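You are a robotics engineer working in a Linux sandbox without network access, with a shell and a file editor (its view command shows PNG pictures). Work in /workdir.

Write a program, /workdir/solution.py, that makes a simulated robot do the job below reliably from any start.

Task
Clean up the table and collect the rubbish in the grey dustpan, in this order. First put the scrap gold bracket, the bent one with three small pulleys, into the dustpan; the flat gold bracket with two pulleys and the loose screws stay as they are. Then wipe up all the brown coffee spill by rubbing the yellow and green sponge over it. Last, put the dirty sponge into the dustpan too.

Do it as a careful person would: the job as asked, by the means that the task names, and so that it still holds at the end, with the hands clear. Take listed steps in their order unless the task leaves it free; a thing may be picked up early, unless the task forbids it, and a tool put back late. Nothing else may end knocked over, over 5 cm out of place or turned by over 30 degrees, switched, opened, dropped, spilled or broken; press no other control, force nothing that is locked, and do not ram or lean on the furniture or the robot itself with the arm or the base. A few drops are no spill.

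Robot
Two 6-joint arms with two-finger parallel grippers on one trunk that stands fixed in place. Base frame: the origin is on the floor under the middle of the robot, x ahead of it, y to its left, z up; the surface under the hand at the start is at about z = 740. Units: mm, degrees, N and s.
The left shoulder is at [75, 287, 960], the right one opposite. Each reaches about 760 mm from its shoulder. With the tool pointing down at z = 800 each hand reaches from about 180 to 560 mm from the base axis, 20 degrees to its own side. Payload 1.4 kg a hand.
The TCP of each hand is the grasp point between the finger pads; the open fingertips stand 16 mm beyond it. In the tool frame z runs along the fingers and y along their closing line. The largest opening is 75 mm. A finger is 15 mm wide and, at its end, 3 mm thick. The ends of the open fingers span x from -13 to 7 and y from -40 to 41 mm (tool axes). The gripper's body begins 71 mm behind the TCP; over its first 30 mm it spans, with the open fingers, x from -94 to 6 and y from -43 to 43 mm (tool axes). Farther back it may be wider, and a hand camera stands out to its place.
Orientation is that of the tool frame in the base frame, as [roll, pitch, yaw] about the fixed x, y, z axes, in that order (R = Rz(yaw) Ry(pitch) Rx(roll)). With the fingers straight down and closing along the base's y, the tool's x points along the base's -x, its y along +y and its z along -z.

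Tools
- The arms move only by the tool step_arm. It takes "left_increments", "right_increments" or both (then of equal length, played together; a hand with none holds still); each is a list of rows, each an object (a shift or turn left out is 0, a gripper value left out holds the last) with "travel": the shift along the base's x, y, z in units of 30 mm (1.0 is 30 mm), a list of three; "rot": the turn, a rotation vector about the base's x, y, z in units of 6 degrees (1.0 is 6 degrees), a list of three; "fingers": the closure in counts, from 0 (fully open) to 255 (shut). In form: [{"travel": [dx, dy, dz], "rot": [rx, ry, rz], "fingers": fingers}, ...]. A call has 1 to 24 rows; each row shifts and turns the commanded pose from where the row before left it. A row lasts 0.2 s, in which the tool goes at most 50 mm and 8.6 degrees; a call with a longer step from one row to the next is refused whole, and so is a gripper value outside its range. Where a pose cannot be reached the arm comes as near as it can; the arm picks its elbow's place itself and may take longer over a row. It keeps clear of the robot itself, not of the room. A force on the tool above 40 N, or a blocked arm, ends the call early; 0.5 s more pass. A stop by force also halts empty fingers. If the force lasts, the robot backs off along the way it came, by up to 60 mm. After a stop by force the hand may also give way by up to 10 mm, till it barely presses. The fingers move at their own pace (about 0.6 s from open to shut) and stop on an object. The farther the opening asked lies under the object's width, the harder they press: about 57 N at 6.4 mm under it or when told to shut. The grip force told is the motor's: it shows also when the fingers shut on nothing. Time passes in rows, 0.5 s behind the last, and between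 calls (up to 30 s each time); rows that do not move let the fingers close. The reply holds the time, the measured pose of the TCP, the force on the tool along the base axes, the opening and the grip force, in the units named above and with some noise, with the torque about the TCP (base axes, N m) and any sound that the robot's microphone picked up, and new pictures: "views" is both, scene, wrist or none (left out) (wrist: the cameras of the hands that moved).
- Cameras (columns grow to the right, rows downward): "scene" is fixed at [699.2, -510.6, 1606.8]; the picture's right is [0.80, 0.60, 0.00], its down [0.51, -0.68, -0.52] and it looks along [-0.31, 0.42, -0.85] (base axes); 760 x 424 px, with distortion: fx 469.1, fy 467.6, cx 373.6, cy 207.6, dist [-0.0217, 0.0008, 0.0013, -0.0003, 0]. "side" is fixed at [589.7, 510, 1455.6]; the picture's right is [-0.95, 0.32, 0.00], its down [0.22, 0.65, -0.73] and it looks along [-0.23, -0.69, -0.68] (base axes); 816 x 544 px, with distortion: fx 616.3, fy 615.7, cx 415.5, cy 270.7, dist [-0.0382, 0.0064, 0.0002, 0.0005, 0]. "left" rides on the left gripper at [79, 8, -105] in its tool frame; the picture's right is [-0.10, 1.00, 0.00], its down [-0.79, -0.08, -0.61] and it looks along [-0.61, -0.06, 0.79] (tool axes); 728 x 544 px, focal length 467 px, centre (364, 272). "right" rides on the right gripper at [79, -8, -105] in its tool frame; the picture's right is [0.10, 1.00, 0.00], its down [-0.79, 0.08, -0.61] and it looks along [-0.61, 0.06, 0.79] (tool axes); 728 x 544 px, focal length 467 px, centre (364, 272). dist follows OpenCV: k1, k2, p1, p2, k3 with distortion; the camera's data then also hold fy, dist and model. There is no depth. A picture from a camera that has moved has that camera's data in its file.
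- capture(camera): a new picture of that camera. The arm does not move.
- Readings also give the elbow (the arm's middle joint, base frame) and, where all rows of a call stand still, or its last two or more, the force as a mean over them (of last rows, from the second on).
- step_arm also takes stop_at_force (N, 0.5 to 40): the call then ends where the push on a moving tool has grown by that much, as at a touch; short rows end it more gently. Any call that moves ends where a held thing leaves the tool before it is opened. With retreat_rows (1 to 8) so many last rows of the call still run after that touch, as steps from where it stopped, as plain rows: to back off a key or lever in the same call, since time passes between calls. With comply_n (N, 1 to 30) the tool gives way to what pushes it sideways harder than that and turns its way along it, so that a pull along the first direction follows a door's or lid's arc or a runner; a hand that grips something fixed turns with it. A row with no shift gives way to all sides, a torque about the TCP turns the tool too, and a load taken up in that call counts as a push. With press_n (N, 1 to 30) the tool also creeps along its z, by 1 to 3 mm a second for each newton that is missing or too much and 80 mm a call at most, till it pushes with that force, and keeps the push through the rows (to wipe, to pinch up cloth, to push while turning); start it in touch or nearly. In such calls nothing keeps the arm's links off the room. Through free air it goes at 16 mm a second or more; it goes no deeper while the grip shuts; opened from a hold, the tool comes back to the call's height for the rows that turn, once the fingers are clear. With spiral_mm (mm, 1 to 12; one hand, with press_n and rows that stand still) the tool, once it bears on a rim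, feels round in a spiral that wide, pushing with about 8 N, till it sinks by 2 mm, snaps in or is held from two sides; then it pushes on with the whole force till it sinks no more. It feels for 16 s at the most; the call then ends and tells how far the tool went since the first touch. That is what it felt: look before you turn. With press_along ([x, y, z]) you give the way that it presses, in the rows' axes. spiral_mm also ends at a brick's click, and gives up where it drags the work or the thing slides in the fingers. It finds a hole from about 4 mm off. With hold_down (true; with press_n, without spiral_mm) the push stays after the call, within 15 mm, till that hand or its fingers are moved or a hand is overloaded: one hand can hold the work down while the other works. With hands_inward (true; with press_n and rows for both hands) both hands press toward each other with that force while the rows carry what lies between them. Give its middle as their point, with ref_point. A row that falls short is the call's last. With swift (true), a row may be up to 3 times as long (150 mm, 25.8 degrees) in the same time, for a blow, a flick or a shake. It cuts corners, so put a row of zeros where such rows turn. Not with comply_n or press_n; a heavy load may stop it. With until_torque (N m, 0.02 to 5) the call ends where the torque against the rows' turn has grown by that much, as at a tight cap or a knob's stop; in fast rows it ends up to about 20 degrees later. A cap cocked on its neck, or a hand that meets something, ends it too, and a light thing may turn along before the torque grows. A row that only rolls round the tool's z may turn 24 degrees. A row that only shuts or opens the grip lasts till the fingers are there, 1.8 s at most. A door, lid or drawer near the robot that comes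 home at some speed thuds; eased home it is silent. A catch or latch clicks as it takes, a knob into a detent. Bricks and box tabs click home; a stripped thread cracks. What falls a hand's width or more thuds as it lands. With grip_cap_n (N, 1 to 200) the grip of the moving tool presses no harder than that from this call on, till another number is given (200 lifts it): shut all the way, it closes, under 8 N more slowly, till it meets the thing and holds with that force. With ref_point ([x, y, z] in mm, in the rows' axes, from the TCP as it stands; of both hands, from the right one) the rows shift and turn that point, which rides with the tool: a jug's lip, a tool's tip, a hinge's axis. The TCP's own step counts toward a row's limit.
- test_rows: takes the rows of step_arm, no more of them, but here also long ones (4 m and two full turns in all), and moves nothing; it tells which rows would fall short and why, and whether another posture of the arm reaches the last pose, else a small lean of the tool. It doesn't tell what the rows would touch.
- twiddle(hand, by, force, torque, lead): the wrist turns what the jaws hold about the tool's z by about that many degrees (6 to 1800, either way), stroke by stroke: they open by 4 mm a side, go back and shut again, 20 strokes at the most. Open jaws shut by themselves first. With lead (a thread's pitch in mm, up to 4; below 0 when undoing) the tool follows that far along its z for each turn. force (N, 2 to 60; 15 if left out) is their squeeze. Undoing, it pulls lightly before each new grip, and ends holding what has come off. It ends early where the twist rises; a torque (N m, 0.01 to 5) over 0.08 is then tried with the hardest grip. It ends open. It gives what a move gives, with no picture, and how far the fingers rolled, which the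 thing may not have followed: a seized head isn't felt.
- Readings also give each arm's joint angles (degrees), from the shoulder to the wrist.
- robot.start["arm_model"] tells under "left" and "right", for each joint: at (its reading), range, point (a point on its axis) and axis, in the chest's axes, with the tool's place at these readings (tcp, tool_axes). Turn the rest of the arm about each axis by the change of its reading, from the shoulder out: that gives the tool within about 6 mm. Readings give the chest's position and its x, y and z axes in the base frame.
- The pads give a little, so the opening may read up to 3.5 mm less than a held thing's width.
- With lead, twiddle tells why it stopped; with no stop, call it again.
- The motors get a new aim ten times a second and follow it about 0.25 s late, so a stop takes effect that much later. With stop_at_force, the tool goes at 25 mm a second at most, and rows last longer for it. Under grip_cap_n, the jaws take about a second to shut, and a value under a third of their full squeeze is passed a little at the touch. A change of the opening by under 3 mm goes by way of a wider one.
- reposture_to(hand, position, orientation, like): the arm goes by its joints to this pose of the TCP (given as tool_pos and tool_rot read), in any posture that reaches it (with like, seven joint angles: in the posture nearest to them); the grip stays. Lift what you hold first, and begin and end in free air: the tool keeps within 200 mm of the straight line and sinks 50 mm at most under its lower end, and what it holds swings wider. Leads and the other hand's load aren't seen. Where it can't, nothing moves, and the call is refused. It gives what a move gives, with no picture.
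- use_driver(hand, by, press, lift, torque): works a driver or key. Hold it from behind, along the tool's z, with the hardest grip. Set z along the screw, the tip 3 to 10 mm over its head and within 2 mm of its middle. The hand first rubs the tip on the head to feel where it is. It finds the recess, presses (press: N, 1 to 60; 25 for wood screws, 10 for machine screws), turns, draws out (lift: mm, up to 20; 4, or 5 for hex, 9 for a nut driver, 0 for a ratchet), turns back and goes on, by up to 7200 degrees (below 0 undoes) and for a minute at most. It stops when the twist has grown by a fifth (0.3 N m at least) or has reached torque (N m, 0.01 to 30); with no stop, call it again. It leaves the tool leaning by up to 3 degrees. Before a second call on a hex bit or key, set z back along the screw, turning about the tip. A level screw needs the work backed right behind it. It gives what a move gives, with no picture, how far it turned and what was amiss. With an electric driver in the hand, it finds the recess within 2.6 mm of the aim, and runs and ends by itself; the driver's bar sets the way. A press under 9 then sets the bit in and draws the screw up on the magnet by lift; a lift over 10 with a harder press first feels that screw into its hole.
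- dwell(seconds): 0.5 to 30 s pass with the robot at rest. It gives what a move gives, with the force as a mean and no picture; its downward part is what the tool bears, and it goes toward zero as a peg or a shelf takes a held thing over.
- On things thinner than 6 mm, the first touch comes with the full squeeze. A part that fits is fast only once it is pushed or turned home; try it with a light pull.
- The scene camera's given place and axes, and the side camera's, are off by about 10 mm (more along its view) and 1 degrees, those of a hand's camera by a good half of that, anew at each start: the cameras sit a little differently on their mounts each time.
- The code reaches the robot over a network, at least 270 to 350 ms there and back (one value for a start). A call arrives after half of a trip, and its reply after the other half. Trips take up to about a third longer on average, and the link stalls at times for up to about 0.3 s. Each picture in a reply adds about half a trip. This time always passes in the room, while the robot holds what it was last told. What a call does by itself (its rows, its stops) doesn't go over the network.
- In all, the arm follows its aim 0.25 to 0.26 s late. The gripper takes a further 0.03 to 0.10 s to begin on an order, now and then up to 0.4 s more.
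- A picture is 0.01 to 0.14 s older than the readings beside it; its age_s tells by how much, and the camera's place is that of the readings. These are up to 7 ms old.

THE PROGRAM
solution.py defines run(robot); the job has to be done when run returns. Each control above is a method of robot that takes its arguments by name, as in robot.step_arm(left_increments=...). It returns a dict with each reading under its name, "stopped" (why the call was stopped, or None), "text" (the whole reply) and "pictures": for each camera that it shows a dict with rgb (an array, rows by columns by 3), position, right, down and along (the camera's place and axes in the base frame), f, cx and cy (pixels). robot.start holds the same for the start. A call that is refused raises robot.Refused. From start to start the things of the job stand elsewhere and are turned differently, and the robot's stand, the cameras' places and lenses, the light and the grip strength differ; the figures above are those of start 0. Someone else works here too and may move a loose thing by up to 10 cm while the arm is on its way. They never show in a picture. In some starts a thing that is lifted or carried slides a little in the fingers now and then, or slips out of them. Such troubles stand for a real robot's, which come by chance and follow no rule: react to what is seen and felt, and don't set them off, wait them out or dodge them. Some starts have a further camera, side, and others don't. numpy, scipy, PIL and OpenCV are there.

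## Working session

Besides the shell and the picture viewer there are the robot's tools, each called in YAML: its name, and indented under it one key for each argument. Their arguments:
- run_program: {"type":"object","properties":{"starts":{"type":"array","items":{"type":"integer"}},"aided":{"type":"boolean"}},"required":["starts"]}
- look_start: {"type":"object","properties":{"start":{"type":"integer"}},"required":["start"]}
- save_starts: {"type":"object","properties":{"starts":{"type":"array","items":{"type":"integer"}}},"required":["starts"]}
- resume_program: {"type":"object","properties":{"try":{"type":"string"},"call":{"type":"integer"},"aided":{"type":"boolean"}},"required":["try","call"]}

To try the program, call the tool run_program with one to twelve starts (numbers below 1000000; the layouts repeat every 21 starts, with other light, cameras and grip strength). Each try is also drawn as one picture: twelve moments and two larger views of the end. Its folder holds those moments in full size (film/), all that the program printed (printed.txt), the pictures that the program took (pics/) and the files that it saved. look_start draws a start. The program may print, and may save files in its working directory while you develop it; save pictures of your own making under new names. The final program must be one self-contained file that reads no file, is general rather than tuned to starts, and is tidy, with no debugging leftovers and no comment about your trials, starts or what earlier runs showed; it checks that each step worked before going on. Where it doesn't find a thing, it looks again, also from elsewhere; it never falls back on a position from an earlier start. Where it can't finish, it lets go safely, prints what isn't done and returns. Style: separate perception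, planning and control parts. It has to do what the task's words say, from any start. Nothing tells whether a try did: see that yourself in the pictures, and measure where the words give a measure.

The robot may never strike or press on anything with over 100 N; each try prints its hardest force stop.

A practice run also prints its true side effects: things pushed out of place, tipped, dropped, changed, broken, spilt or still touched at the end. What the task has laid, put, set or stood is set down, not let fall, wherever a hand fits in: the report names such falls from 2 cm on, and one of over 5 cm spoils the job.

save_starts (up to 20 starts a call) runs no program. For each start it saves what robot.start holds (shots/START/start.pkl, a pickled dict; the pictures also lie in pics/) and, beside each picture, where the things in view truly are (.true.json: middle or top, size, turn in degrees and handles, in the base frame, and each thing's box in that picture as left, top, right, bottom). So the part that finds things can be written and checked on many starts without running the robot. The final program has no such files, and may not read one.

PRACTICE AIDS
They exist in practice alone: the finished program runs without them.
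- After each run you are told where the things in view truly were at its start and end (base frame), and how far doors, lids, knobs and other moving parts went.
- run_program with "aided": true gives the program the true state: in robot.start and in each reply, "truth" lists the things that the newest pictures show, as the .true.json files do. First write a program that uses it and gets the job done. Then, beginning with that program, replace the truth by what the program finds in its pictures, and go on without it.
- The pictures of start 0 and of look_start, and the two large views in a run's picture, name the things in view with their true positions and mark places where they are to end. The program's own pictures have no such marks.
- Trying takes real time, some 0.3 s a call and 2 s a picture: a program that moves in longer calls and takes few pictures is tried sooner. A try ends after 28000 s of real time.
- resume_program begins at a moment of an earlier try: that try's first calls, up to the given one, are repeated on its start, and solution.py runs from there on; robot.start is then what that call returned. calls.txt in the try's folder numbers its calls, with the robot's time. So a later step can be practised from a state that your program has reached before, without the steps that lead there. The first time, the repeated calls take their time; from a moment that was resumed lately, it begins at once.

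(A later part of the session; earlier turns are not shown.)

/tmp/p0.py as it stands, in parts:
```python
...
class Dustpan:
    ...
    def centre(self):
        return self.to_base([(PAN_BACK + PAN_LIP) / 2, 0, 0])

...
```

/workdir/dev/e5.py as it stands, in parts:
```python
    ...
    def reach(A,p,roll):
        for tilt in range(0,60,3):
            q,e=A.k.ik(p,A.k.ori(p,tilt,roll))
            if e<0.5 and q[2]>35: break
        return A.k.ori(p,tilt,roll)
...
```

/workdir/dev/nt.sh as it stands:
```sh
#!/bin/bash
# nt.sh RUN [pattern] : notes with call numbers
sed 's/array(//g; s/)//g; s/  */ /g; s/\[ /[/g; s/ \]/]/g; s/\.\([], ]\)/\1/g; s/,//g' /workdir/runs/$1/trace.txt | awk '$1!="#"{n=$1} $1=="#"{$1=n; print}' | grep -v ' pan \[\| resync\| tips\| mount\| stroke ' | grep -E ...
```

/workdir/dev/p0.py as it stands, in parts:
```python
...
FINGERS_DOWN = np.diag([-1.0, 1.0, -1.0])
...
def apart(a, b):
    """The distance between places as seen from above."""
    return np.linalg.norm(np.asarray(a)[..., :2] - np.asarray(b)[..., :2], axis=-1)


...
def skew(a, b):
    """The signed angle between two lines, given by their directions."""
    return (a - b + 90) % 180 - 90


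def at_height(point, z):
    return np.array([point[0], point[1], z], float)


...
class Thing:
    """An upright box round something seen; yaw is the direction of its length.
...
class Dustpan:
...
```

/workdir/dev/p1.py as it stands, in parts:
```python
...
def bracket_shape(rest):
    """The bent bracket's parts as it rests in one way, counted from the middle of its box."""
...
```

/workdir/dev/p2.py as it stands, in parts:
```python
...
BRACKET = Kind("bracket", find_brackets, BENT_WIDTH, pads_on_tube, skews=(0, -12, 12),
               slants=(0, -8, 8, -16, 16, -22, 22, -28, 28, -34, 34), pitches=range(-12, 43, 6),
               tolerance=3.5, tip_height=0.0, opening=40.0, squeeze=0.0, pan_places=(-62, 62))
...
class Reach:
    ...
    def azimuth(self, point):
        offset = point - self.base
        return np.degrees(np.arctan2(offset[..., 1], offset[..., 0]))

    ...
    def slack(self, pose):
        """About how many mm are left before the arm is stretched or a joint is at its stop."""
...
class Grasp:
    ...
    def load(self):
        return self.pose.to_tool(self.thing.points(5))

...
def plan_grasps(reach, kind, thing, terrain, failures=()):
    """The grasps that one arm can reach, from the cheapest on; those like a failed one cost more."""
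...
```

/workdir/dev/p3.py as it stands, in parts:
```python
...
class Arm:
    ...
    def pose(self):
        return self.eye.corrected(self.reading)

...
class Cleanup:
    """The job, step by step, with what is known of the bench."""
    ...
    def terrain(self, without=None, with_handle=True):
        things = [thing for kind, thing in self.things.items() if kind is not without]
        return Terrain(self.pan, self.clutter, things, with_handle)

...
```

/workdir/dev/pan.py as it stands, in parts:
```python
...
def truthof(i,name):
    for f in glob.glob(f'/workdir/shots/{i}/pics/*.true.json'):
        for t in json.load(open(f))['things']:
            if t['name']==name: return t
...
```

```bash
cd /workdir/dev && sed -n 300,600p p3.py; cat dbg.py
```

```text
            for seen in find_spills(view):
                if seen.whole and apart(seen.centre, spill.centre) < 90:
                    shift += spill.centre - seen.centre
                    view.origin += spill.centre - seen.centre
        self.note_pan(views)

    # ---- Picking up and setting down

    def best_grasp(self, arm, kind, thing, plan_uses):
        grasps = plan_grasps(arm.reach, kind, thing, self.terrain(without=kind), self.failed_grasps)
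        return choose_grasp(grasps, lambda grasp: plan_uses(arm, grasp))

    def examine(self, arm, kind, place, lenience=0.0):
        """Looks closely at a thing and at what lies round it."""
        for _ in range(3):
            view = self.look_at(arm, place)
            thing = nearest(self.recognise(kind, view, lenience), place)
            if thing is None:
                return None
            if thing.whole and apart(thing.centre, place) < 45:
                break
            place = thing.centre
        self.map_clutter(view, thing)
        self.things[kind] = thing
        check(kind.name, thing, "examine", view)  #D
        return thing

    def locate(self, kind, arm=None):
        """Finds a thing and measures it with the given hand's camera, or with the nearer hand's."""
        for rough in self.search(lambda view: self.recognise(kind, view, lenience=3.0)):
            check(kind.name, rough, "rough")  #D
            looker = arm or self.arm_near(rough.centre)
            thing = self.examine(looker, kind, rough.centre)
            if thing:
                return looker, thing
        raise Trouble(f"the {kind.name} was not found")

    def resight(self, arm, grasp, doubt):
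        """Moves a grasp to where its thing now appears; the hand's height is in doubt by that much."""
        view, last = arm.look(), grasp.thing
        seen = nearest(grasp.kind.find(view, last), last.centre)
        check(grasp.kind.name, seen, "servo", view)  #D
        offset = seen.centre - last.centre if seen else np.full(3, np.inf)
        if np.linalg.norm(offset) > 30 or abs(offset[2]) > 6 * doubt or abs(skew(seen.yaw, last.yaw)) > 15:
            raise Trouble(f"the {grasp.kind.name} is no longer where it was seen")
        # Its apparent size tells its distance, which is weighed against the hand's height.
        ray = (seen.centre - view.origin) / np.linalg.norm(seen.centre - view.origin)
        offset -= ray * offset[2] * ray[2] / (ray[2] ** 2 + (doubt / RANGE_DOUBT) ** 2)
        arm.eye.sag += offset[2]
        note("offset", offset, skew(seen.yaw, last.yaw))  #D
        return grasp.moved(last.centre + offset, last.yaw + skew(seen.yaw, last.yaw))

    def straddle(self, arm, grasp):
        """Sets the open fingertips on the bench on both sides of a thing; gives the thing."""
        kind, hover = grasp.kind, grasp.thing.size[2] + HOVER_CLEARANCE
        self.send(arm, grasp.pose.drawn_back(hover + 22), kind.opening)
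        lead = -kind.tip_height * UP
        for attempt in range(4):
            arm.follow([grasp.pose.drawn_back(hover)], stride=12.0)
            grasp = self.resight(arm, grasp, doubt=7.0)
            height = arm.lower(grasp.pose.shifted(lead), grasp.pose.rotation[:, 2])
            note("touch", height, arm.eye.sag)  #D
            if height + arm.eye.sag > 17:
                raise Trouble(f"the fingers met something on their way down to the {kind.name}")
            arm.eye.sag += height
            grasp = self.resight(arm, grasp, doubt=1.2)
            miss = (grasp.pose.position - arm.pose.position) * LEVEL
            note("miss", miss @ turn("Z", grasp.thing.yaw))  #D
            if abs(miss @ heading(grasp.thing.yaw)) < kind.tolerance + attempt / 2:
                return grasp.thing
            lead = lead + 0.8 * miss
            arm.withdraw()
        raise Trouble(f"the fingers could not be set beside the {kind.name}")

    def pick_up(self, arm, grasp):
        show_grasp(self, arm, grasp)  #D
        kind, thing = grasp.kind, self.straddle(arm, grasp)
        if kind.tip_height:
            arm.rise(kind.tip_height)
            arm.set_fingers(grasp.squeezed)
        else:
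            arm.set_fingers(grasp.squeezed, shift=-arm.pose.tip_rise(kind.opening))
        centre = thing.centre - arm.pose.centring_shift(thing.centre)
        arm.grasp = replace(grasp, pose=arm.pose, thing=replace(thing, centre=centre))
        if not arm.feels_load():
            arm.let_go()
            raise Trouble(f"the fingers missed the {kind.name}")
        self.things.pop(kind, None)
        arm.withdraw()
        self.check_load(arm)

    def check_load(self, arm):
        if not arm.sees_load():
            name = arm.grasp.kind.name
            if arm.feels_load():
                self.put_back(arm)
            else:
                arm.let_go()
            raise Trouble(f"the {name} is not in the hand")

    def carry(self, arm, plan_uses):
        """Brings the held thing over the best place for it."""
        spots = plan_uses(arm, arm.grasp)
        if not spots:
            self.put_back(arm)
            raise Trouble("no free place is within reach")
        show_grasp(self, arm, spots[0])  #D
        self.send(arm, spots[0].pose)
        self.check_load(arm)
        return spots[0]

    def set_down(self, arm, spot):
        height = arm.lower(spot.pose, -UP)
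        note("set down", height)  #D
        if height > 25:
            raise Trouble(f"the {spot.kind.name} met something on its way down")
        self.things[spot.kind] = spot.thing
        arm.rise(3.0)
        arm.let_go()

    def put_back(self, arm):
        self.send(arm, arm.grasp.pose)
        self.set_down(arm, arm.grasp)

    # ---- What can be done with a grasp

    def spots_in_pan(self, arm, grasp):
        places = pan_places(self.pan, grasp.kind)
        return plan_set_downs(arm.reach, grasp, places, self.terrain(without=grasp.kind))

    def spots_to_pass_on(self, arm, grasp):
        """Free places between the arms, where the other hand can take the thing."""
        terrain = self.terrain(without=grasp.kind)
        offsets = combinations([0, -30], [0, -25, 25], [0]) if self.wiped else \
            combinations([-50, 0, 50], [-150, -110, 110, 150], [0])
        spots = plan_set_downs(arm.reach, grasp, self.spills[arm].centre + offsets, terrain)
        spots = [replace(spot, cost=spot.cost + taking.cost) for spot in spots
                 for taking in plan_grasps(self.other(arm).reach, spot.kind, spot.thing, terrain)[:1]]
        return sorted(spots, key=lambda spot: spot.cost)

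    def wipes(self, arm, grasp):
        dirt = self.spills[arm].centre + self.dirt
        return plan_wipes(arm.reach, grasp, dirt, self.terrain(without=SPONGE),
                          self.terrain(without=SPONGE, with_handle=False))

    def take(self, kind, plan_uses):
        """Gets a thing into a hand that can make the given use of it, by way of the bench if need be."""
        holder = next((arm for arm in self.arms if arm.grasp), None)
        for _ in range(3):
            if holder and plan_uses(holder, holder.grasp):
                return holder
            if holder:
                self.set_down(holder, self.carry(holder, self.spots_to_pass_on))
            looker, thing = self.locate(kind, holder and self.other(holder))
            self.pan_is_in_place()
            for uses in (plan_uses, self.spots_to_pass_on):
                options = [(arm, self.best_grasp(arm, kind, thing, uses)) for arm in self.arms]
                options = [(arm, grasp) for arm, grasp in options if grasp]
                if options:
                    break
            else:
                raise Trouble(f"the {kind.name} is out of reach")
            holder, grasp = min(options, key=lambda pair: pair[1].cost)
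            if holder is not looker:
                thing = self.examine(holder, kind, thing.centre) or thing
                grasp = self.best_grasp(holder, kind, thing, uses) or grasp
            try:
                self.pick_up(holder, grasp)
            except Trouble:
                self.failed_grasps.append(grasp.pose)
                raise
        raise Trouble(f"no way was found to hold the {kind.name}")

    # ---- The steps of the job

    def lies_in_pan(self, kind):
        self.pan_is_in_place()
        place = self.things[kind].centre
        thing = self.examine(self.arm_near(place), kind, place, lenience=5.0)
        return thing is not None and self.pan.holds(thing.centre)

    def put_in_pan(self, kind):
        arm = self.take(kind, self.spots_in_pan)
        spot = self.carry(arm, self.spots_in_pan)
        if not self.pan_is_in_place():
            spot = self.carry(arm, self.spots_in_pan)
        self.set_down(arm, spot)
        if not self.lies_in_pan(kind):
            raise Trouble(f"the {kind.name} is not seen in the dustpan")

    def rub(self, arm, ends, rounds=3):
        """Rubs from stroke end to stroke end, aiming beyond each by what the hand fell short of it."""
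        self.send(arm, ends[0])
        self.check_load(arm)
        height = arm.lower(ends[0], -UP)
        note("rub touch", height)  #D
        if abs(height) > 14:
            self.put_back(arm)
            raise Trouble("the sponge has shifted in the fingers")
        leads = np.tile((height - WIPE_DEPTH) * UP, (len(ends.position), 1))
        for stroke in range(1, rounds * len(leads) + 1):
            index = stroke % len(leads)
            arm.follow([ends[index].shifted(leads[index])], stride=20.0)
            leads[index] += 0.9 * (ends[index].position - arm.pose.position) * LEVEL
            leads[index, :2] = leads[index, :2].clip(-28, 28)
            note("stroke", index, arm.pose.position - ends[index].position)  #D
        arm.withdraw()

    def stains(self, arm):
        """What a hand's camera still finds of the spill, counted from the spill's middle."""
        spill = self.spills[arm]
        for aside in (0.0, 0.35, -0.35):
            view = arm.eye.view(self.shoot(arm, spill.centre, 260, aside))
            view.hide(self.pan.parts() + self.other(arm).parts(), 8)
            stains, in_sight = find_stains(view, spill)
            show_stains(view, spill, stains, in_sight)  #D
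            if len(stains) >= 4:
                return stains - spill.centre
            if in_sight > 0.97:
                break
        return np.empty((0, 3))

    def wipe(self):
        arm = self.take(SPONGE, self.wipes)
        wipe = self.wipes(arm, arm.grasp)[0]
        note("wipe", wipe.cost, wipe.stroke_ends.position, arm.reach.posture(wipe.stroke_ends[0]))  #D
        self.rub(arm, wipe.stroke_ends)
        self.wiped = True
        spill = self.spills[arm]
        aside = spill.centre + [0, np.copysign(150, arm.reach.base[1]), 0]
        terrain = self.terrain()
        self.carry(arm, lambda arm, grasp: plan_set_downs(arm.reach, grasp, aside[None], terrain))
        stains = self.stains(self.other(arm))
        if len(stains):
            self.dirt = flat_hull(stains)
            raise Trouble("some coffee is left on the table")

    def recover(self):
        """Frees the hands after trouble; what is still held stays held."""
        for arm in self.arms:
            if arm.grasp and not arm.feels_load():
                lifted = arm.pose.position[2] > arm.grasp.pose.position[2] + 15
                if not (lifted and arm.sees_load()):
                    arm.let_go()
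            arm.withdraw()
            if not arm.grasp:
                arm.eye.sag = 0.0

    def persist(self, step):
        """Tries a step until it works; gives the last trouble if it never does."""
        trouble = None
        for _ in range(ATTEMPTS):
            try:
                if trouble:
                    self.recover()
                step()
                return None
            except Trouble as new_trouble:
                trouble = new_trouble
                print("TROUBLE", trouble); note("TROUBLE", trouble)  #D
        return trouble

    def clear_hands(self):
        for arm in self.arms:
            if arm.grasp:
                self.put_back(arm)
            self.rest(arm)

    def run(self):
        steps = [("survey the bench", self.survey),
                 ("put the bent bracket into the dustpan", lambda: self.put_in_pan(BRACKET)),
                 ("wipe up the coffee", self.wipe),
                 ("put the sponge into the dustpan", lambda: self.put_in_pan(SPONGE))]
        for index, (_, step) in enumerate(steps):
            trouble = self.persist(step)
            if trouble:
                print(f"Not done: {'; '.join(name for name, _ in steps[index:])} ({trouble}).")
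                break
        else:
            print("Done: the bracket and the sponge lie in the dustpan and the coffee is wiped up.")
        final_look(self)  #D
        trouble = self.persist(self.clear_hands)
        if trouble:
            print(f"Not done: clear the hands ({trouble}).")


def run(robot):
    Cleanup(robot).run()


import os, pickle, time, traceback
np.set_printoptions(precision=1, suppress=True, linewidth=250)
_TR = open('trace.txt', 'w'); _TRUTH = {}; _N = [0, 0]; _LOG = []
_NAMES = {'bracket': 'three pulley bracket', 'sponge': 'sponge', 'pan': 'dustpan'}
def note(*a):
    print('#', *[round(float(x), 2) if isinstance(x, (float, np.floating)) else x for x in a], file=_TR, flush=True)
def trace(arm, rows, options):
    r = arm.reply; s, w = arm.command.way_to(arm.reading)
    extra = [l for l in r['text'].split('\n') if not l.startswith(('t:', 'left_', 'right_', 'chest', 'truth')) and 'allow a turn' not in l]
    print(_N[1], arm.side[0], 't', r['t'], 'n', len(rows), 'p', arm.reading.position, 'e', s, w, 'f', arm.read('ft_force'), 'w', arm.opening, arm.read('grip_force'), 'sl %.0f' % arm.reach.slack(arm.command), r['stopped'] or '', ' | '.join(extra)[:300], file=_TR, flush=True)
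def _save(tag, im):
    _N[0] += 1; cv2.imwrite('d%03d_%s.jpg' % (_N[0], tag), np.ascontiguousarray(im[..., ::-1]))
_vi = View.__init__
def _init(self, picture, *a, **k):
    _vi(self, picture, *a, **k); self.rgb = np.asarray(picture['rgb'], np.uint8)
View.__init__ = _init
def _yaw(t):
    if 'yaw' in t: return t['yaw']
    if 'corners' not in t: return 0
    k = np.array(t['corners'], float); e = max([k[1] - k[0], k[2] - k[1]], key=lambda v: np.hypot(*v[:2])); return np.degrees(np.arctan2(e[1], e[0]))
def check(name, thing, tag='', view=None, arm=None):
    t = _TRUTH.get(_NAMES[name]); e = ''
    if t and thing is not None:
        c = thing.origin if name == 'pan' else thing.centre
        e = ('err', c - t['centre'], 'yaw', round(float(skew(thing.yaw, _yaw(t)))))
    if t and arm: e = ('in hand', arm.pose.to_tool(np.array(t['centre'])), 'thought', arm.grasp.pose.to_tool(arm.grasp.thing.centre))
    note('check', name, tag, thing and (getattr(thing, 'centre', getattr(thing, 'origin', 0)), round(float(thing.yaw)), np.array(getattr(thing, 'size', 0)), bool(getattr(thing, 'whole', 1))), *e)
    if view is not None:
        im = view.rgb.copy(); im[cv2.morphologyEx(view.visible, cv2.MORPH_GRADIENT, disc(1)) > 0] = (0, 90, 255)
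        if thing is not None and thing.shape:
            for q in thing.parts(): cv2.polylines(im, [cv2.convexHull(np.int32(view.project(q)))], True, (255, 0, 0))
        elif thing is not None:
            for k in (0, 1): cv2.polylines(im, [np.int32(view.project(thing.points()[np.array([0, 2, 6, 4]) + k]))], True, (255, 0, 0))
        _save(name + '_' + tag.split()[0], im)
def show_grasp(job, arm, g):
    note('plan', arm.side, g.kind.name, 'cost', g.cost, 'at', g.pose.position, 'posture', arm.reach.posture(g.pose), 'zxy', Rotation.from_matrix(g.pose.rotation @ FINGERS_DOWN).as_euler('ZXY', degrees=True), 'thing yaw', g.thing.yaw, 'slack', arm.reach.slack(g.pose))
    H = job.terrain(without=g.kind).heights; im = cv2.resize(np.dstack([np.uint8(255 - H * 3.5)] * 3), None, fx=2, fy=2)
    for P, col in ((g.pose.to_base(hand_points(g.kind.opening)), None), (g.thing.points(5), (0, 160, 0))):
        for p in P[np.argsort(-P[:, 2])]:
            u = (p[:2] - BENCH.low) / BENCH.cell * 2; h = int(np.clip((p[2] - TABLE_Z) * 4, 0, 255))
            cv2.circle(im, (int(u[1]), int(u[0])), 1, col or (255 - h, 0, h), -1)
    _save('plan', im[::-1, ::-1])
def show_stains(view, spill, stains, share):
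    note('stains', len(stains), share); im = view.rgb.copy()
    cv2.polylines(im, [np.int32(view.project(spill.centre + (spill.outline - spill.centre) * 1.3))], True, (0, 0, 255))
    for u in np.int32(view.project(stains[::7])): cv2.circle(im, tuple(map(int, u)), 0, (255, 0, 0))
    _save('stains', im)
def _safe(f):
    def g(*a, **k):
        try: f(*a, **k)
        except Exception as e: print('hook', f.__name__, repr(e))
    return g
trace, check, show_grasp, show_stains = map(_safe, (trace, check, show_grasp, show_stains))
class _Robot:
    def __init__(s, r): s.r = r; s.start = r.start; s.Refused = r.Refused; s._t(r.start)
    def _t(s, o):
        for t in o.get('truth') or []: _TRUTH[t['name']] = t
        if o.get('pictures'): _LOG.append((_N[1], {k: v for k, v in o.items() if k != 'text'}))
        _N[1] += 1
        return o
    def step_arm(s, **k): return s._t(s.r.step_arm(**k))
    def reposture_to(s, **k): note('resync'); return s._t(s.r.reposture_to(**k))
    def capture(s, **k): return s._t(s.r.capture(**k))
ATTEMPTS = 6
def final_look(job):
    try:
        arm = job.arms[1]; view = arm.eye.view(job.shoot(arm, job.spills[arm].centre, 260)); view.hide(job.pan.parts(), 8)
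        st, share = find_stains(view, job.spills[arm]); note('final stains', len(st), share); _save('final', view.rgb)
        if len(st): print('FINAL STAINS', len(st))
    except Exception as e: print('final look', repr(e))
_run = run
def run(robot):
    try: _run(_Robot(robot))
    except Exception: traceback.print_exc(file=_TR); raise
    finally:
        _TR.flush()
        for _, o in _LOG: o['pictures'] = {n: dict(c, rgb=cv2.imencode('.png', np.asarray(c['rgb']))[1]) for n, c in o['pictures'].items()}
        pickle.dump(_LOG, open('log.pkl', 'wb'))
```

```bash
cd /workdir/dev && cat t4.py; cat c2.py; cat lib.py; cat bs.sh; ls /workdir; ls /workdir/runs 2>/dev/null | tail -30
```

```text
from lib import *
from pan import truthof
from base import Kin
class R: pass
for i in range(21):
    r=R(); r.start=load(i); J=Cleanup(r); t0=time.time()
    tp=truthof(i,'dustpan'); tb=truthof(i,'three pulley bracket'); ts=truthof(i,'sponge')
    J.pan=Dustpan(at_height(tp['centre'],740),tp['yaw'])
    c=r.start['pictures']['side']; v=View(c,c['position'],picture_axes(c)); sp=find_spills(v)[0]; so=find_sponges(v)[0]
    off=(sp.centre-[462,18,740]+25)%50-25; sp=Spill(sp.centre-off,sp.outline-off,True); so.centre=np.array(ts['centre'],float)
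    J.spills={a:sp for a in J.arms}; J.dirt=sp.outline-sp.centre; L,Rr=J.arms
    b=Thing(np.array(tb['centre'],float),tb['yaw'],(56,29,27))
    out=[]
    def desc(a,g):
        if not g: return None
        k=Kin(r.start,a.side); q,e=k.ik(g.pose.position,g.pose.rotation)
        return a.side[0],round(float(g.cost),1),np.int32(np.rint(Rotation.from_matrix(g.pose.rotation @ FINGERS_DOWN).as_euler('ZXY', degrees=True)[1:])).tolist(),int(skew(Rotation.from_matrix(g.pose.rotation @ FINGERS_DOWN).as_euler('ZXY', degrees=True)[0],g.thing.yaw)),int(a.reach.slack(g.pose))
    g=J.best_grasp(Rr,BRACKET,b,J.spots_in_pan); out.append(desc(Rr,g))
    gl=J.best_grasp(L,SPONGE,so,J.wipes); out.append(desc(L,gl)); out.append(desc(Rr,J.best_grasp(Rr,SPONGE,so,J.wipes)))
    J.wiped=True
    if gl:
        s=J.spots_to_pass_on(L,gl)[0]; out.append(round(float(J.wipes(L,gl)[0].cost),1)); out.append(desc(Rr,J.best_grasp(Rr,SPONGE,s.thing,J.spots_in_pan)))
    lk=plan_look(Rr.reach,Rr.eye.mount,b.centre,250)
    print(i,*out,sp.centre[:2],round(time.time()-t0,1))
from lib import *
import sys,re
ims=[]
for run in sys.argv[1:]:
    L=loadlog(run); n=0; tilt=[]
    T=open(f'/workdir/runs/{run}/trace.txt').read().split('\n')
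    for l in T:
        if re.match(r'\d+ [lr] t',l): n=int(l.split()[0]); side=l.split()[1]
        if l.startswith('# tilt'): tilt.append(np.array(l.split('[')[1].split(']')[0].split(),float))
        if l.startswith('# pan'): pan=l
        if 'bracket examine' in l: break
    h='right' if side=='r' else 'left'
    class R: start=L[0][1]
    J=Cleanup(R); arm=J.arms[h=='right']
    arm.eye.seat_camera([shot(o,h) for k,o in L[1:] if h in o['pictures']][:4]); arm.eye.tilt=turn_by(tilt[h=='right'])
    J.pan=Dustpan(np.array(pan.split('[')[1].split(']')[0].split(),float),float(pan.split(']')[1].split()[0]))
    o=[o for k,o in L if k==n-1][0]; s=shot(o,h); v=arm.eye.view(s)
    b=min([t for t in find_brackets(v) if t.whole],key=lambda t:-t.size[1]); J.map_clutter(v,b); J.things[BRACKET]=b
    arm=J.arms[1]; t0=time.time(); g=J.best_grasp(arm,BRACKET,b,J.spots_in_pan)
    e=Rotation.from_matrix(g.pose.rotation @ FINGERS_DOWN).as_euler('ZXY', degrees=True)
    print(run,np.array(b.size),'cost %.1f'%g.cost,'skew',round(skew(e[0],b.yaw)),e[1:],'held cost',pads_on_tube(b,g.pose[None])[1],'flip',abs((e[0]-b.yaw+180)%360-180)>90,arm.reach.posture(g.pose),'slack %.0f'%arm.reach.slack(g.pose),'%.1fs'%(time.time()-t0))
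    G=Grid(b.centre[:2]-80,b.centre[:2]+80,0.5); im=v.top_down(np.uint8(s.picture['rgb']),G,745).copy()
    m=BENCH.sample(J.clutter,G.points()); im[m]=im[m]*0.6+np.array([0,60,100])
    P=g.pose.to_base(hand_points(40))
    for p in P[P[:,2]<775]:
        u=(p[:2]-G.low)/G.cell; hh=int(np.clip((p[2]-740)*7,0,255)); cv2.circle(im,(int(u[1]),int(u[0])),2,(255-hh,0,hh),-1)
    for q in b.parts(): cv2.polylines(im,[cv2.convexHull(np.int32((q[:,:2]-G.low)[:,::-1]/G.cell))],True,(0,255,0))
    im=np.ascontiguousarray(im[:320,:320][::-1,::-1]); cv2.putText(im,run,(3,14),0,.5,(255,0,255)); ims.append(im)
while len(ims)%5: ims.append(ims[0]*0)
cv2.imwrite('pics/a.png',np.vstack([np.hstack(ims[i:i+5]) for i in range(0,len(ims),5)])[...,::-1])
import os
def note(*a):
    if os.environ.get('V'): print('  #',*a)
exec(''.join(open(f'/workdir/dev/p{i}.py').read() for i in range(4)))
from mont import load,mont
import pickle,glob,time
np.set_printoptions(precision=1,suppress=True,linewidth=200)
def loadlog(run):
    L=pickle.load(open(f'/workdir/runs/{run}/log.pkl','rb'))
    for _,o in L:
        for c in o['pictures'].values(): c['rgb']=cv2.imdecode(c['rgb'],1)
    return L
def shot(o,h): return Shot(o['pictures'][h],Pose(np.array(o[h+'_tool_pos']),turn('xyz',o[h+'_tool_rot'])),o[h+'_width'])
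#!/bin/bash
for r in $(cd /workdir/runs; ls -d $1); do echo == $r; /workdir/dev/nt.sh $r "${2:-plan|touch|held|TROUBLE|set down|miss|offset}" 230 | sed 's/ at \[[^]]*\]//; s/(\[.*True//; s/(\[.*False//; s/the right arm was stopped: stopped in//; s/; the commanded.*//; s/ thing yaw [-0-9.]*//; s/ None//; s/bracket //' | tr '\n' '|'; echo; done
__pycache__
dev
pics
runs
shots
solution.py
start0
012_start8
012_start9
013_start1
013_start12
013_start13
013_start14
013_start19
013_start2
013_start20
013_start4
013_start5
013_start6
014_start43
014_start44
014_start46
014_start47
014_start48
014_start49
015_start43
015_start44
015_start46
015_start47
016_start0
016_start18
016_start46
016_start8
017_start0
017_start18
017_start44
017_start46
```

```bash
cd /workdir/dev && diff bak/v015/p2.py p2.py; diff bak/v015/p3.py p3.py
```

```text
4a5,25
> def pads_on_middle(thing, poses):
>     """Moves poses, without lifting them, to grip a thing's middle; gives them with their costs."""
>     poses = poses.shifted((thing.centre - poses.position - poses.rotation @ PAD_MIDDLE) * LEVEL)
>     return poses.shifted(poses.centring_shift(thing.centre)), 120 * poses.rotation[:, 2, 1] ** 2
> 
> 
> def pads_on_tube(bracket, poses):
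>     """Moves poses to grip as much of the bracket's tube as they can clear of its pulleys."""
>     tube, _, *others = bracket.parts()
>     rise = poses.tip_rise(BRACKET.opening - TUBE_WIDTH)
>     poses = poses.shifted((tube[4:].mean(axis=0) - poses.position) * LEVEL - rise)
>     for _ in range(5):
>         fouling = poses.pad_depth(np.vstack(others)).max(axis=1) + PULLEY_CLEARANCE
>         poses = poses.shifted(np.outer(fouling, heading(bracket.yaw)))
>         poses = poses.shifted(poses.centring_shift(tube[4:].mean(axis=0)))
>     walls = tube[0] + combinations(np.linspace(0, 1, 20), [0, 1], np.linspace(0, 1, 10)) @ (
>         tube[[4, 2, 1]] - tube[0])
>     held = np.mean(poses.pad_depth(walls) > 0, axis=1)
>     return poses.shifted(rise), 4 / (held + 0.02)
> 
> 
11,21c32,50
<     least_width: float
<     skews: tuple       # allowed angles between the thing's length and the finger pads
<     pitches: range     # allowed leans of the fingers about the closing line
<     tip_height: float  # of the fingertips over the table while they grip
<     squeeze: float     # the opening asked while it is held, as a share of its width
<     pan_places: tuple  # offsets from the dustpan's middle line
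< 
< 
< BRACKET = Kind("bracket", find_brackets, BENT_WIDTH, (0, -12, 12, -24, 24, -36, 36, 80, 90, 100),
<                range(-12, 43, 6), 1.0, 0.0, (-62, 62))
< SPONGE = Kind("sponge", find_sponges, 0.0, (0,), range(-6, 31, 6), 7.0, 0.56, (-40, -20, 0, 20, 40))
---
>     least_width: float    # of its outline
>     place_pads: Callable
>     skews: tuple          # allowed angles between its length and the finger pads
>     slants: tuple         # allowed slopes of the closing line
>     pitches: range        # allowed leans of the fingers about the closing line
>     tolerance: float      # of the fingers' place along its length
>     tip_height: float     # of the fingertips over the table while they grip
>     opening: float        # of the fingers round it
>     squeeze: float        # the opening asked while it is held, as a share of its width
>     pan_places: tuple     # offsets from the dustpan's middle line
> 
> 
> BRACKET = Kind("bracket", find_brackets, BENT_WIDTH, pads_on_tube, skews=(0, -12, 12),
>                slants=(0, -8, 8, -16, 16, -22, 22, -28, 28, -34, 34), pitches=range(-12, 43, 6),
>                tolerance=3.5, tip_height=0.0, opening=40.0, squeeze=0.0, pan_places=(-62, 62))
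> SPONGE = Kind("sponge", find_sponges, 0.0, pads_on_middle, skews=(0,),
>               slants=(0, -8, 8, -16, 16), pitches=range(-6, 31, 6),
>               tolerance=10.0, tip_height=7.0, opening=FULL_OPENING, squeeze=0.56,
>               pan_places=(-40, -20, 0, 20, 40))
104d132
<     opening: float
131c159
<     offset, flip, slant, pitch = combinations(kind.skews, [0, 180], SLANTS, kind.pitches).T
---
>     offset, flip, slant, pitch = combinations(kind.skews, [0, 180], kind.slants, kind.pitches).T
134,143c162,166
<     length, width, _ = thing.size
<     across = np.hypot(length * np.sin(np.radians(offset)), width * np.cos(np.radians(offset)))
<     openings = np.minimum(across + 22, FULL_OPENING)
<     costs = 0.007 * pitch ** 2 + 0.05 * slant ** 2 + 0.2 * np.minimum(np.abs(offset), 70)
<     poses.position[:] = (thing.centre - poses.rotation @ PAD_MIDDLE) * LEVEL
<     for opening in np.unique(openings):
<         chosen, body = openings == opening, hand_points(opening)
<         lowest = poses[chosen].to_base(body)[..., 2].min(axis=1)
<         poses.position[chosen, 2] = TABLE_Z + kind.tip_height - lowest
<         costs[chosen] += np.maximum(terrain.depth(poses[chosen], body) + kind.tip_height, 0)
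---
>     body = hand_points(kind.opening)
>     poses.position[:, 2] = TABLE_Z + kind.tip_height - poses.to_base(body)[..., 2].min(axis=1)
>     poses, costs = kind.place_pads(thing, poses)
>     costs += 0.008 * (pitch - 6) ** 2 + 0.015 * slant ** 2 + 0.3 * np.abs(offset)
>     costs += np.maximum(terrain.depth(poses, body) + kind.tip_height, 0)
148c171
<     return [Grasp(kind, thing, poses[index], openings[index], costs[index])
---
>     return [Grasp(kind, thing, poses[index], costs[index])
157c180
<     body = np.vstack([hand_points(grasp.opening), grasp.load()])
---
>     body = np.vstack([hand_points(grasp.kind.opening), grasp.load()])
101,102c101,107
<     def set_fingers(self, opening):
<         self._send([{"fingers": closure(opening)}] + [{}] * 3, grip_cap_n=GRIP_FORCE)
---
>     def set_fingers(self, opening, shift=0 * UP):
>         self.command = self.command.shifted(shift)
>         rows = [{"fingers": closure(opening)}, {"travel": (shift / 30).tolist()}, {}, {}]
>         for _ in range(3):
>             if self._send(rows, grip_cap_n=GRIP_FORCE):
>                 break
>             rows[1] = {}
129c134,135
<             if not self.nudge(step * slope + 0.7 * astray * LEVEL, stride=8.0) and not self.grasp:
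---
>             onward = (np.clip(height, 0, step) * slope + 0.7 * astray) * LEVEL
>             if not self.nudge(onward - step * UP, stride=8.0) and not self.grasp:
135c141
<                 self.nudge((3 - lost) * slope)
---
>                 self.nudge((lost - 3) * UP)
163c169
<         opening, self.grasp = self.grasp.opening, None
---
>         opening, self.grasp = self.grasp.kind.opening, None
331,351c337,343
<     def offset_seen(self, arm, grasp):
<         """How far the thing lies from the grasp: along the finger pads, across them, and in yaw."""
<         view = arm.look()
<         things = [thing for thing in grasp.kind.find(view, grasp.thing.yaw)
<                   if apart(thing.centre, grasp.thing.centre) < 40]
<         check(grasp.kind.name, things[0] if things else None, "servo", view)  #D
<         if not things:
<             return None
<         closing = grasp.pose.rotation[:, 1] * LEVEL
<         offset = (things[0].centre - grasp.thing.centre) * LEVEL
<         across = closing * (offset @ closing) / (closing @ closing)
<         note("offset", offset - across, across, skew(things[0].yaw, grasp.thing.yaw))  #D
<         return offset - across, across, skew(things[0].yaw, grasp.thing.yaw)
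< 
<     def take_aim(self, arm, grasp):
<         """Hovers over a thing and corrects the grasp by where it appears between the fingers."""
<         hover = grasp.thing.size[2] + HOVER_CLEARANCE
<         self.send(arm, grasp.pose.drawn_back(hover + 22), grasp.opening)
<         arm.follow([grasp.pose.drawn_back(hover)], stride=12.0)
<         offset = self.offset_seen(arm, grasp)
<         if offset is None or np.linalg.norm(offset[1]) > 22 or abs(offset[2]) > 15:
---
>     def resight(self, arm, grasp, doubt):
>         """Moves a grasp to where its thing now appears; the hand's height is in doubt by that much."""
>         view, last = arm.look(), grasp.thing
>         seen = nearest(grasp.kind.find(view, last), last.centre)
>         check(grasp.kind.name, seen, "servo", view)  #D
>         offset = seen.centre - last.centre if seen else np.full(3, np.inf)
>         if np.linalg.norm(offset) > 30 or abs(offset[2]) > 6 * doubt or abs(skew(seen.yaw, last.yaw)) > 15:
353,354c345,350
<         along, across, yaw = offset
<         return grasp.moved(grasp.thing.centre + along / 2 + across, grasp.thing.yaw + yaw)
---
>         # Its apparent size tells its distance, which is weighed against the hand's height.
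>         ray = (seen.centre - view.origin) / np.linalg.norm(seen.centre - view.origin)
>         offset -= ray * offset[2] * ray[2] / (ray[2] ** 2 + (doubt / RANGE_DOUBT) ** 2)
>         arm.eye.sag += offset[2]
>         note("offset", offset, skew(seen.yaw, last.yaw))  #D
>         return grasp.moved(last.centre + offset, last.yaw + skew(seen.yaw, last.yaw))
359,363c355,360
<         for attempt in range(3):
<             if attempt:
<                 arm.withdraw()
<                 arm.follow([grasp.pose.drawn_back(hover + rise) for rise in (10, -10)], stride=12.0)
<             height = arm.lower(grasp.pose.shifted(-kind.tip_height * UP), grasp.pose.rotation[:, 2])
---
>         self.send(arm, grasp.pose.drawn_back(hover + 22), kind.opening)
>         lead = -kind.tip_height * UP
>         for attempt in range(4):
>             arm.follow([grasp.pose.drawn_back(hover)], stride=12.0)
>             grasp = self.resight(arm, grasp, doubt=7.0)
>             height = arm.lower(grasp.pose.shifted(lead), grasp.pose.rotation[:, 2])
368,372c365,372
<             along, across, _ = self.offset_seen(arm, grasp) or np.zeros((3, 3))
<             grasp = grasp.moved(grasp.thing.centre + along + across, grasp.thing.yaw)
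<             if np.linalg.norm(along) < 10:
<                 break
<         return grasp.thing
---
>             grasp = self.resight(arm, grasp, doubt=1.2)
>             miss = (grasp.pose.position - arm.pose.position) * LEVEL
>             note("miss", miss @ turn("Z", grasp.thing.yaw))  #D
>             if abs(miss @ heading(grasp.thing.yaw)) < kind.tolerance + attempt / 2:
>                 return grasp.thing
>             lead = lead + 0.8 * miss
>             arm.withdraw()
>         raise Trouble(f"the fingers could not be set beside the {kind.name}")
376,377c376,377
<         kind, thing = grasp.kind, self.straddle(arm, self.take_aim(arm, grasp))
<         if kind.tip_height > 2:
---
>         kind, thing = grasp.kind, self.straddle(arm, grasp)
>         if kind.tip_height:
379,381c379,382
<         arm.set_fingers(grasp.squeezed)
<         closing = arm.pose.rotation[:, 1]
<         centre = thing.centre + closing * (closing @ (arm.pose.position - thing.centre)) * LEVEL
---
>             arm.set_fingers(grasp.squeezed)
>         else:
>             arm.set_fingers(grasp.squeezed, shift=-arm.pose.tip_rise(kind.opening))
>         centre = thing.centre - arm.pose.centring_shift(thing.centre)
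```

```bash
cd /workdir/dev && cat > t5.py <<'E'
from lib import *
from pan import truthof
class R: pass
for i in range(21):
    r=R(); r.start=load(i); J=Cleanup(r); t0=time.time()
    tp=truthof(i,'dustpan'); tb=truthof(i,'three pulley bracket')
    J.pan=Dustpan(at_height(tp['centre'],740),tp['yaw'])
    L,Rr=J.arms
    b=Thing(at_height(tb['centre'],753.5),tb['yaw']-16,(56,28,27),shape=bracket_shape((0,0)))
    out=[]
    for a in (Rr,L):
        gs=plan_grasps(a.reach,BRACKET,b,J.terrain())
        if not gs: out.append(None); continue
        g=gs[0]; e=Rotation.from_matrix(g.pose.rotation @ FINGERS_DOWN).as_euler('ZXY', degrees=True)
        out.append('%s cost %5.1f slant %3.0f pitch %3.0f skew %3.0f slack %3.0f'%(a.side[0],g.cost,e[1],e[2],skew(e[0],b.yaw),a.reach.slack(g.pose)))
    az=Rr.reach.azimuth(b.centre)
    print('%2d'%i,b.centre[:2],'dist %.0f'%apart(b.centre,Rr.reach.base),'rel yaw %4.0f'%((b.yaw-az+180)%360-180),*out)
E
python t5.py
```

```text
 0 [ 679. -134.] dist 641 rel yaw -105 r cost  27.2 slant  34 pitch  -0 skew   0 slack  32 None
 1 [ 673. -182.] dist 624 rel yaw  100 r cost  21.6 slant -22 pitch   6 skew  12 slack  27 None
 2 [571. -28.] dist 579 rel yaw  168 r cost  14.9 slant   0 pitch -24 skew   0 slack  39 l cost  24.4 slant  -8 pitch -36 skew   0 slack  26
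 3 [ 626. -179.] dist 579 rel yaw  179 r cost  14.9 slant   0 pitch -24 skew   0 slack  39 None
 4 [ 671. -167.] dist 625 rel yaw   67 r cost  24.7 slant -28 pitch -18 skew   0 slack  28 None
 5 [ 639. -215.] dist 585 rel yaw   80 r cost  17.0 slant -22 pitch  -6 skew   0 slack  37 None
 6 [ 610. -187.] dist 562 rel yaw   32 r cost  16.6 slant  -8 pitch -24 skew   0 slack  23 None
 7 [ 573. -140.] dist 537 rel yaw   97 r cost   9.8 slant  -8 pitch  -0 skew   0 slack  39 l cost  29.5 slant  16 pitch -42 skew  -0 slack  28
 8 [ 677. -112.] dist 645 rel yaw  -77 r cost  38.9 slant  34 pitch -18 skew   0 slack  18 None
 9 [ 590. -138.] dist 554 rel yaw -145 r cost  14.9 slant   0 pitch -24 skew   0 slack  39 None
10 [ 643. -216.] dist 589 rel yaw  129 r cost  17.1 slant   8 pitch -24 skew   0 slack  29 None
11 [538. -91.] dist 522 rel yaw  164 r cost  12.6 slant   0 pitch -12 skew   0 slack  47 l cost  25.6 slant -16 pitch -30 skew   0 slack  30
12 [613. -81.] dist 595 rel yaw -119 r cost  20.2 slant  22 pitch   0 skew  12 slack  38 l cost  58.6 slant  34 pitch -36 skew  12 slack  10
13 [ 604. -140.] dist 567 rel yaw   62 r cost  15.8 slant -16 pitch -18 skew   0 slack  38 l cost  43.3 slant  34 pitch -36 skew   0 slack  17
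14 [ 614. -187.] dist 565 rel yaw -108 r cost  18.1 slant  16 pitch -12 skew  12 slack  31 None
15 [ 568. -143.] dist 532 rel yaw -156 r cost  12.9 slant   0 pitch -18 skew   0 slack  50 l cost  54.6 slant  34 pitch  12 skew -12 slack   4
16 [ 615. -150.] dist 575 rel yaw    5 r cost  21.1 slant  -8 pitch -30 skew   0 slack  20 None
17 [ 621. -182.] dist 573 rel yaw  -17 r cost  22.5 slant  -8 pitch -36 skew   0 slack  25 None
18 [ 693. -156.] dist 649 rel yaw  -64 r cost  44.1 slant  34 pitch -30 skew  12 slack  22 None
19 [ 602. -179.] dist 555 rel yaw   48 r cost  14.5 slant  -8 pitch -24 skew  -0 slack  33 None
20 [ 660. -177.] dist 612 rel yaw    1 r cost  45.0 slant -16 pitch -36 skew  12 slack  15 None
```

```bash
cd /workdir/dev && ./bs.sh '017*'; ./bs.sh '016*'; ls /workdir/runs/017_start18 /workdir/runs/012_start18
```

```text
== 017_start0
27 plan right cost 29.69 posture [10.6 33.4 -6.7 -100] zxy [-91.4 34 0] slack 37.28|32 offset [6.8 6.4 -12.8] -1.28|41 touch 5.78 -12.81|42 offset [-1.1 0.1 -0.4] 0.24|42 miss [1.4 -7.9 0]|45 held 0.21 w 7.1 in hand [19.8 -9.7 13.5] thought [17.9 0 18.2]|45 plan right cost 1.19 posture [-11.9 33.4 15.4 -69.5] zxy [-77 36.4 1] slack 139.58|47 held 0.24 w 7.1 in hand [18.5 -9.1 13.3] thought [17.9 0 18.2]|56 set down 3.8|
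== 017_start18
27 plan right cost 58.02 posture [8.4 44.1 -1 -54.5] zxy [-37.1 34 -30] slack 12.48|31 offset [-7.2 -3.1 0.5] -0.51|40 touch 2.28 0.47|41 offset [-5.2 -0.5 -0.7] 9.44|41 miss [-10.4 -8.4 0]|44 offset [6 -1.5 0.5] -0.72|53 touch 0.77 2.58|54 offset [-6.9 3.4 -0.7] 1.27|54 miss [-4.3 1.2 0]|57 offset [6.5 -2.3 0] -1.26|66 touch 0.68 2.67|67 offset [-6.3 2.2 -0.6] 1.05|67 miss [2 -0.2 0]|72 TROUBLE the fingers missed the bracket|76 plan right cost 90.81 posture [7.8 51.6 7 -39.7] zxy [-15.2 34 -42] slack 8.96|81 offset [-3.3 0.6 0.9] 1.7|89 touch 3.11 0.89|90 offset [-11 -0.2 -2] 0.14|90 miss [-17.3 -9 0]|93 offset [8.7 -3 1.1] -0.54|102 touch 0.94 3.05|103 offset [-8.3 3.3 -1.7] 1.26|103 miss [-0.4 2.8 0]|106 TROUBLE the fingers missed the bracket|109 TROUBLE the is out of reach|113 TROUBLE the is out of reach|117 TROUBLE the is out of reach|121 TROUBLE the is out of reach|
== 017_start44
27 plan right cost 15.79 posture [28.5 23.5 -5 -11.3] zxy [16.1 0 -24] slack 36.01|31 offset [4.3 0.4 -6.6] -4.53|39 touch 4.7 -6.57|40 offset [-3.2 0.2 -1.4] 0.15|40 miss [4.7 0.3 0]|43 offset [0.7 1.6 -1.5] 3.11|51 touch 3.17 -4.73|52 offset [-1.4 -2.4 -1.2] 0.36|52 miss [0.3 2.2 0]|55 held 0.12 w 10.6 in hand [-21 6.7 17] thought [-22.7 0 16.3]|55 plan right cost 2.42 posture [-0.6 5.8 -24 -76.3] zxy [-78.1 0.1 -24.6] slack 119.16|57 held 0.10 w 10.2 in hand [-19.5 10.7 16.8] thought [-22.7 0 16.3]|67 set down 3.4|
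== 017_start46
27 plan right cost 44.31 posture [16.6 32.6 4.2 66.3] zxy [79.6 -28 -18] slack 25.95|32 offset [2.1 1.3 -5.9] 1.35|40 touch 3.54 -5.88|41 offset [-3.2 -1.8 0.2] -1.21|41 miss [-3.3 7.4 0]|44 held 0.23 w 8.4 in hand [19.8 -5.8 6.2] thought [25 0 4.6]|44 plan right cost 4.15 posture [-3 31.4 14.7 83.2] zxy [79.5 -29.4 -18.5] slack 98.45|46 held 0.21 w 8.4 in hand [19 -5.5 6.1] thought [25 0 4.6]|55 set down 3.2|
== 016_start0
27 plan right cost 24.47 posture [9.1 29.5 7.2 -98.9] zxy [-91 28 12] open 51.15 slack 21.16|32 offset [0.2 13.2 0] [-1.3 0 -0] 0.0|42 touch -6.94 0.0|43 offset [0.1 4.2 0] [5 -0.1 0] 0.0|46 held 0.34 w 25.8 in hand [-6.9 -5.4 10.6] thought [-5 0 13.3]|46 plan right cost 6.57 posture [-9.5 26.8 16.2 -82.1] zxy [-90.8 28.7 12.2] open 51.15 slack 101.82|48 held 0.35 w 25.1 in hand [-9 -3.2 10.4] thought [-5 0 13.3]|53 TROUBLE  row 1 (right hand: the held thing left the tool|55 held 0.26 w 0.1 in hand [17.7 4.4 35.8] thought [-5 0 13.3]|56 plan right cost 6.57 posture [-9.5 26.8 16.2 -82.1] zxy [-90.8 28.7 12.2] open 51.15 slack 101.82|58 held 0.06 w 0.1 in hand [14.3 -14.1 65.2] thought [-5 0 13.3]|69 set down -7.3|
== 016_start18
27 plan right cost 30.3 posture [15.1 42.9 -20 -51.3] zxy [-35.6 22 -42] open 52.01 slack 22.03|31 offset [-0.9 0.7 0] [-4.1 -5.8 -0] 0.0|40 touch 1.97 0.0|41 offset [-7.7 5.5 0] [-0.7 -0.9 -0] 0.0|43 TROUBLE  row 3 (right hand: the held thing left the tool|49 plan right cost 33.62 posture [13.9 44.7 -14.3 -45.2] zxy [-28.6 22 -42] open 51.65 slack 24.44|53 offset [-3.3 1.8 0] [-2.1 -3.8 -0] 0.0|62 touch 2.13 0.0|63 offset [-9.3 5.1 0] [-0.9 -1.6 -0] 0.0|73 touch 0.1 2.13|74 offset [0.6 -0.3 0] [-0.7 -1.3 -0] 0.0|77 held 0.24 w 21.8 in hand [1.1 0.2 14.7] thought [6.9 -0 7.1]|77 plan right cost 9.69 posture [-10.6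 -20.5 44.1 86.7] zxy [76.8 22.8 -43.1] open 51.65 slack 88.04|79 held 0.27 w 22.2 in hand [0.7 5.1 15.1] thought [6.9 -0 7.1]|88 set down 2.5|
== 016_start46
27 plan right cost 21.67 posture [10.9 27.3 -9 -95.7] zxy [-85.5 28 -6] open 52.47 slack 27.73|33 offset [-0.2 2.9 0] [5.8 0.5 0] 0.0|42 touch 0.08 0.0|43 offset [-0.1 1 0] [1.9 0.2 0] 0.0|46 TROUBLE the fingers missed the bracket|50 plan right cost 26.86 posture [8.1 36.4 21.3 60.7] zxy [68.7 -22 -36] open 53.08 slack 19.02|55 offset [0.1 0.2 0] [-0.9 0.4 -0] 0.0|64 touch -0.88 0.0|65 offset [-0.4 -1 0] [-1.1 0.4 -0] 0.0|67 TROUBLE  row 5 (right hand: the held thing left the tool|69 held 0.09 w 0.0 in hand [31.8 -2.3 32.8] thought [12.8 0 9]|74 plan right cost 38.37 posture [4.4 29.8 5.4 -102] zxy [-99.1 28 12] open 53.17 slack 7.61|80 offset [0.4 2.6 0] [3.6 -0.6 0] 0.0|89 touch 0.39 0.0|90 offset [0.3 1.9 0] [3.5 -0.6 0] 0.0|93 TROUBLE the fingers missed the bracket|97 plan right cost 34.71 posture [5.7 42.9 19.8 51.2] zxy [56.1 -22 -42] open 52.05 slack 11.08|102 offset [-0.5 -0.8 0] [-1.5 1 -0] 0.0|111 touch -1.14 0.0|112 offset [-1.6 -2.3 0] [-0.2 0.1 -0] 0.0|115 held 0.27 w 8.3 in hand [12.5 -4.2 4.9] thought [13.1 -0 5.4]|115 plan right cost 2.86 posture [6.2 -18.6 -44.9 -83.9] zxy [-79.1 -22.8 -43.2] open 52.05 slack 90.45|118 held 0.27 w 8.3 in hand [11.4 -5.6 0.8] thought [13.1 -0 5.4]|128 set down -1.1|
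== 016_start8
27 plan right cost 28.64 posture [21 30.2 -1.5 108.8] zxy [132.5 -28 12] open 51.64 slack 21.34|32 offset [3.2 -3.5 -0] [1.4 1.3 0] 0.0|40 touch 3.55 0.0|41 offset [2.2 -2.4 0] [-2.9 -2.7 -0] 0.0|44 held 0.19 w 13.9 in hand [-4.4 1.6 16.4] thought [-4.8 0 17.1]|44 plan right cost 7.96 posture [-13.9 -24.2 21.4 -107] zxy [-122.1 -29.3 13.1] open 51.64 slack 27.05|48 held 0.19 w 13.6 in hand [-4.6 -2.3 12.2] thought [-4.8 0 17.1]|59 set down -1.8|
/workdir/runs/012_start18:
calls.txt
d001_bracket_examine.jpg
d002_plan.jpg
d003_bracket_servo.jpg
d004_bracket_servo.jpg
d005_bracket_held.jpg
d006_plan.jpg
d007_bracket_held.jpg
d008_bracket_examine.jpg
d009_sponge_examine.jpg
d010_plan.jpg
d011_sponge_servo.jpg
d012_sponge_servo.jpg
d013_sponge_held.jpg
d014_sponge_held.jpg
d015_plan.jpg
d016_sponge_held.jpg
d017_stains.jpg
d018_plan.jpg
d019_sponge_held.jpg
d020_sponge_examine.jpg
d021_plan.jpg
d022_sponge_servo.jpg
d023_sponge_servo.jpg
d024_sponge_held.jpg
d025_plan.jpg
d026_sponge_held.jpg
d027_sponge_examine.jpg
film
film.png
log.pkl
pics
printed.txt
solution.py
trace.txt

/workdir/runs/017_start18:
calls.txt
d001_bracket_examine.jpg
d002_plan.jpg
d003_bracket_servo.jpg
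d004_bracket_servo.jpg
d005_bracket_servo.jpg
d006_bracket_servo.jpg
d007_bracket_servo.jpg
d008_bracket_servo.jpg
d009_bracket_examine.jpg
d010_plan.jpg
d011_bracket_servo.jpg
d012_bracket_servo.jpg
d013_bracket_servo.jpg
d014_bracket_servo.jpg
d015_bracket_examine.jpg
d016_bracket_examine.jpg
d017_bracket_examine.jpg
d018_bracket_examine.jpg
film
film.png
log.pkl
pics
printed.txt
solution.py
trace.txt
```

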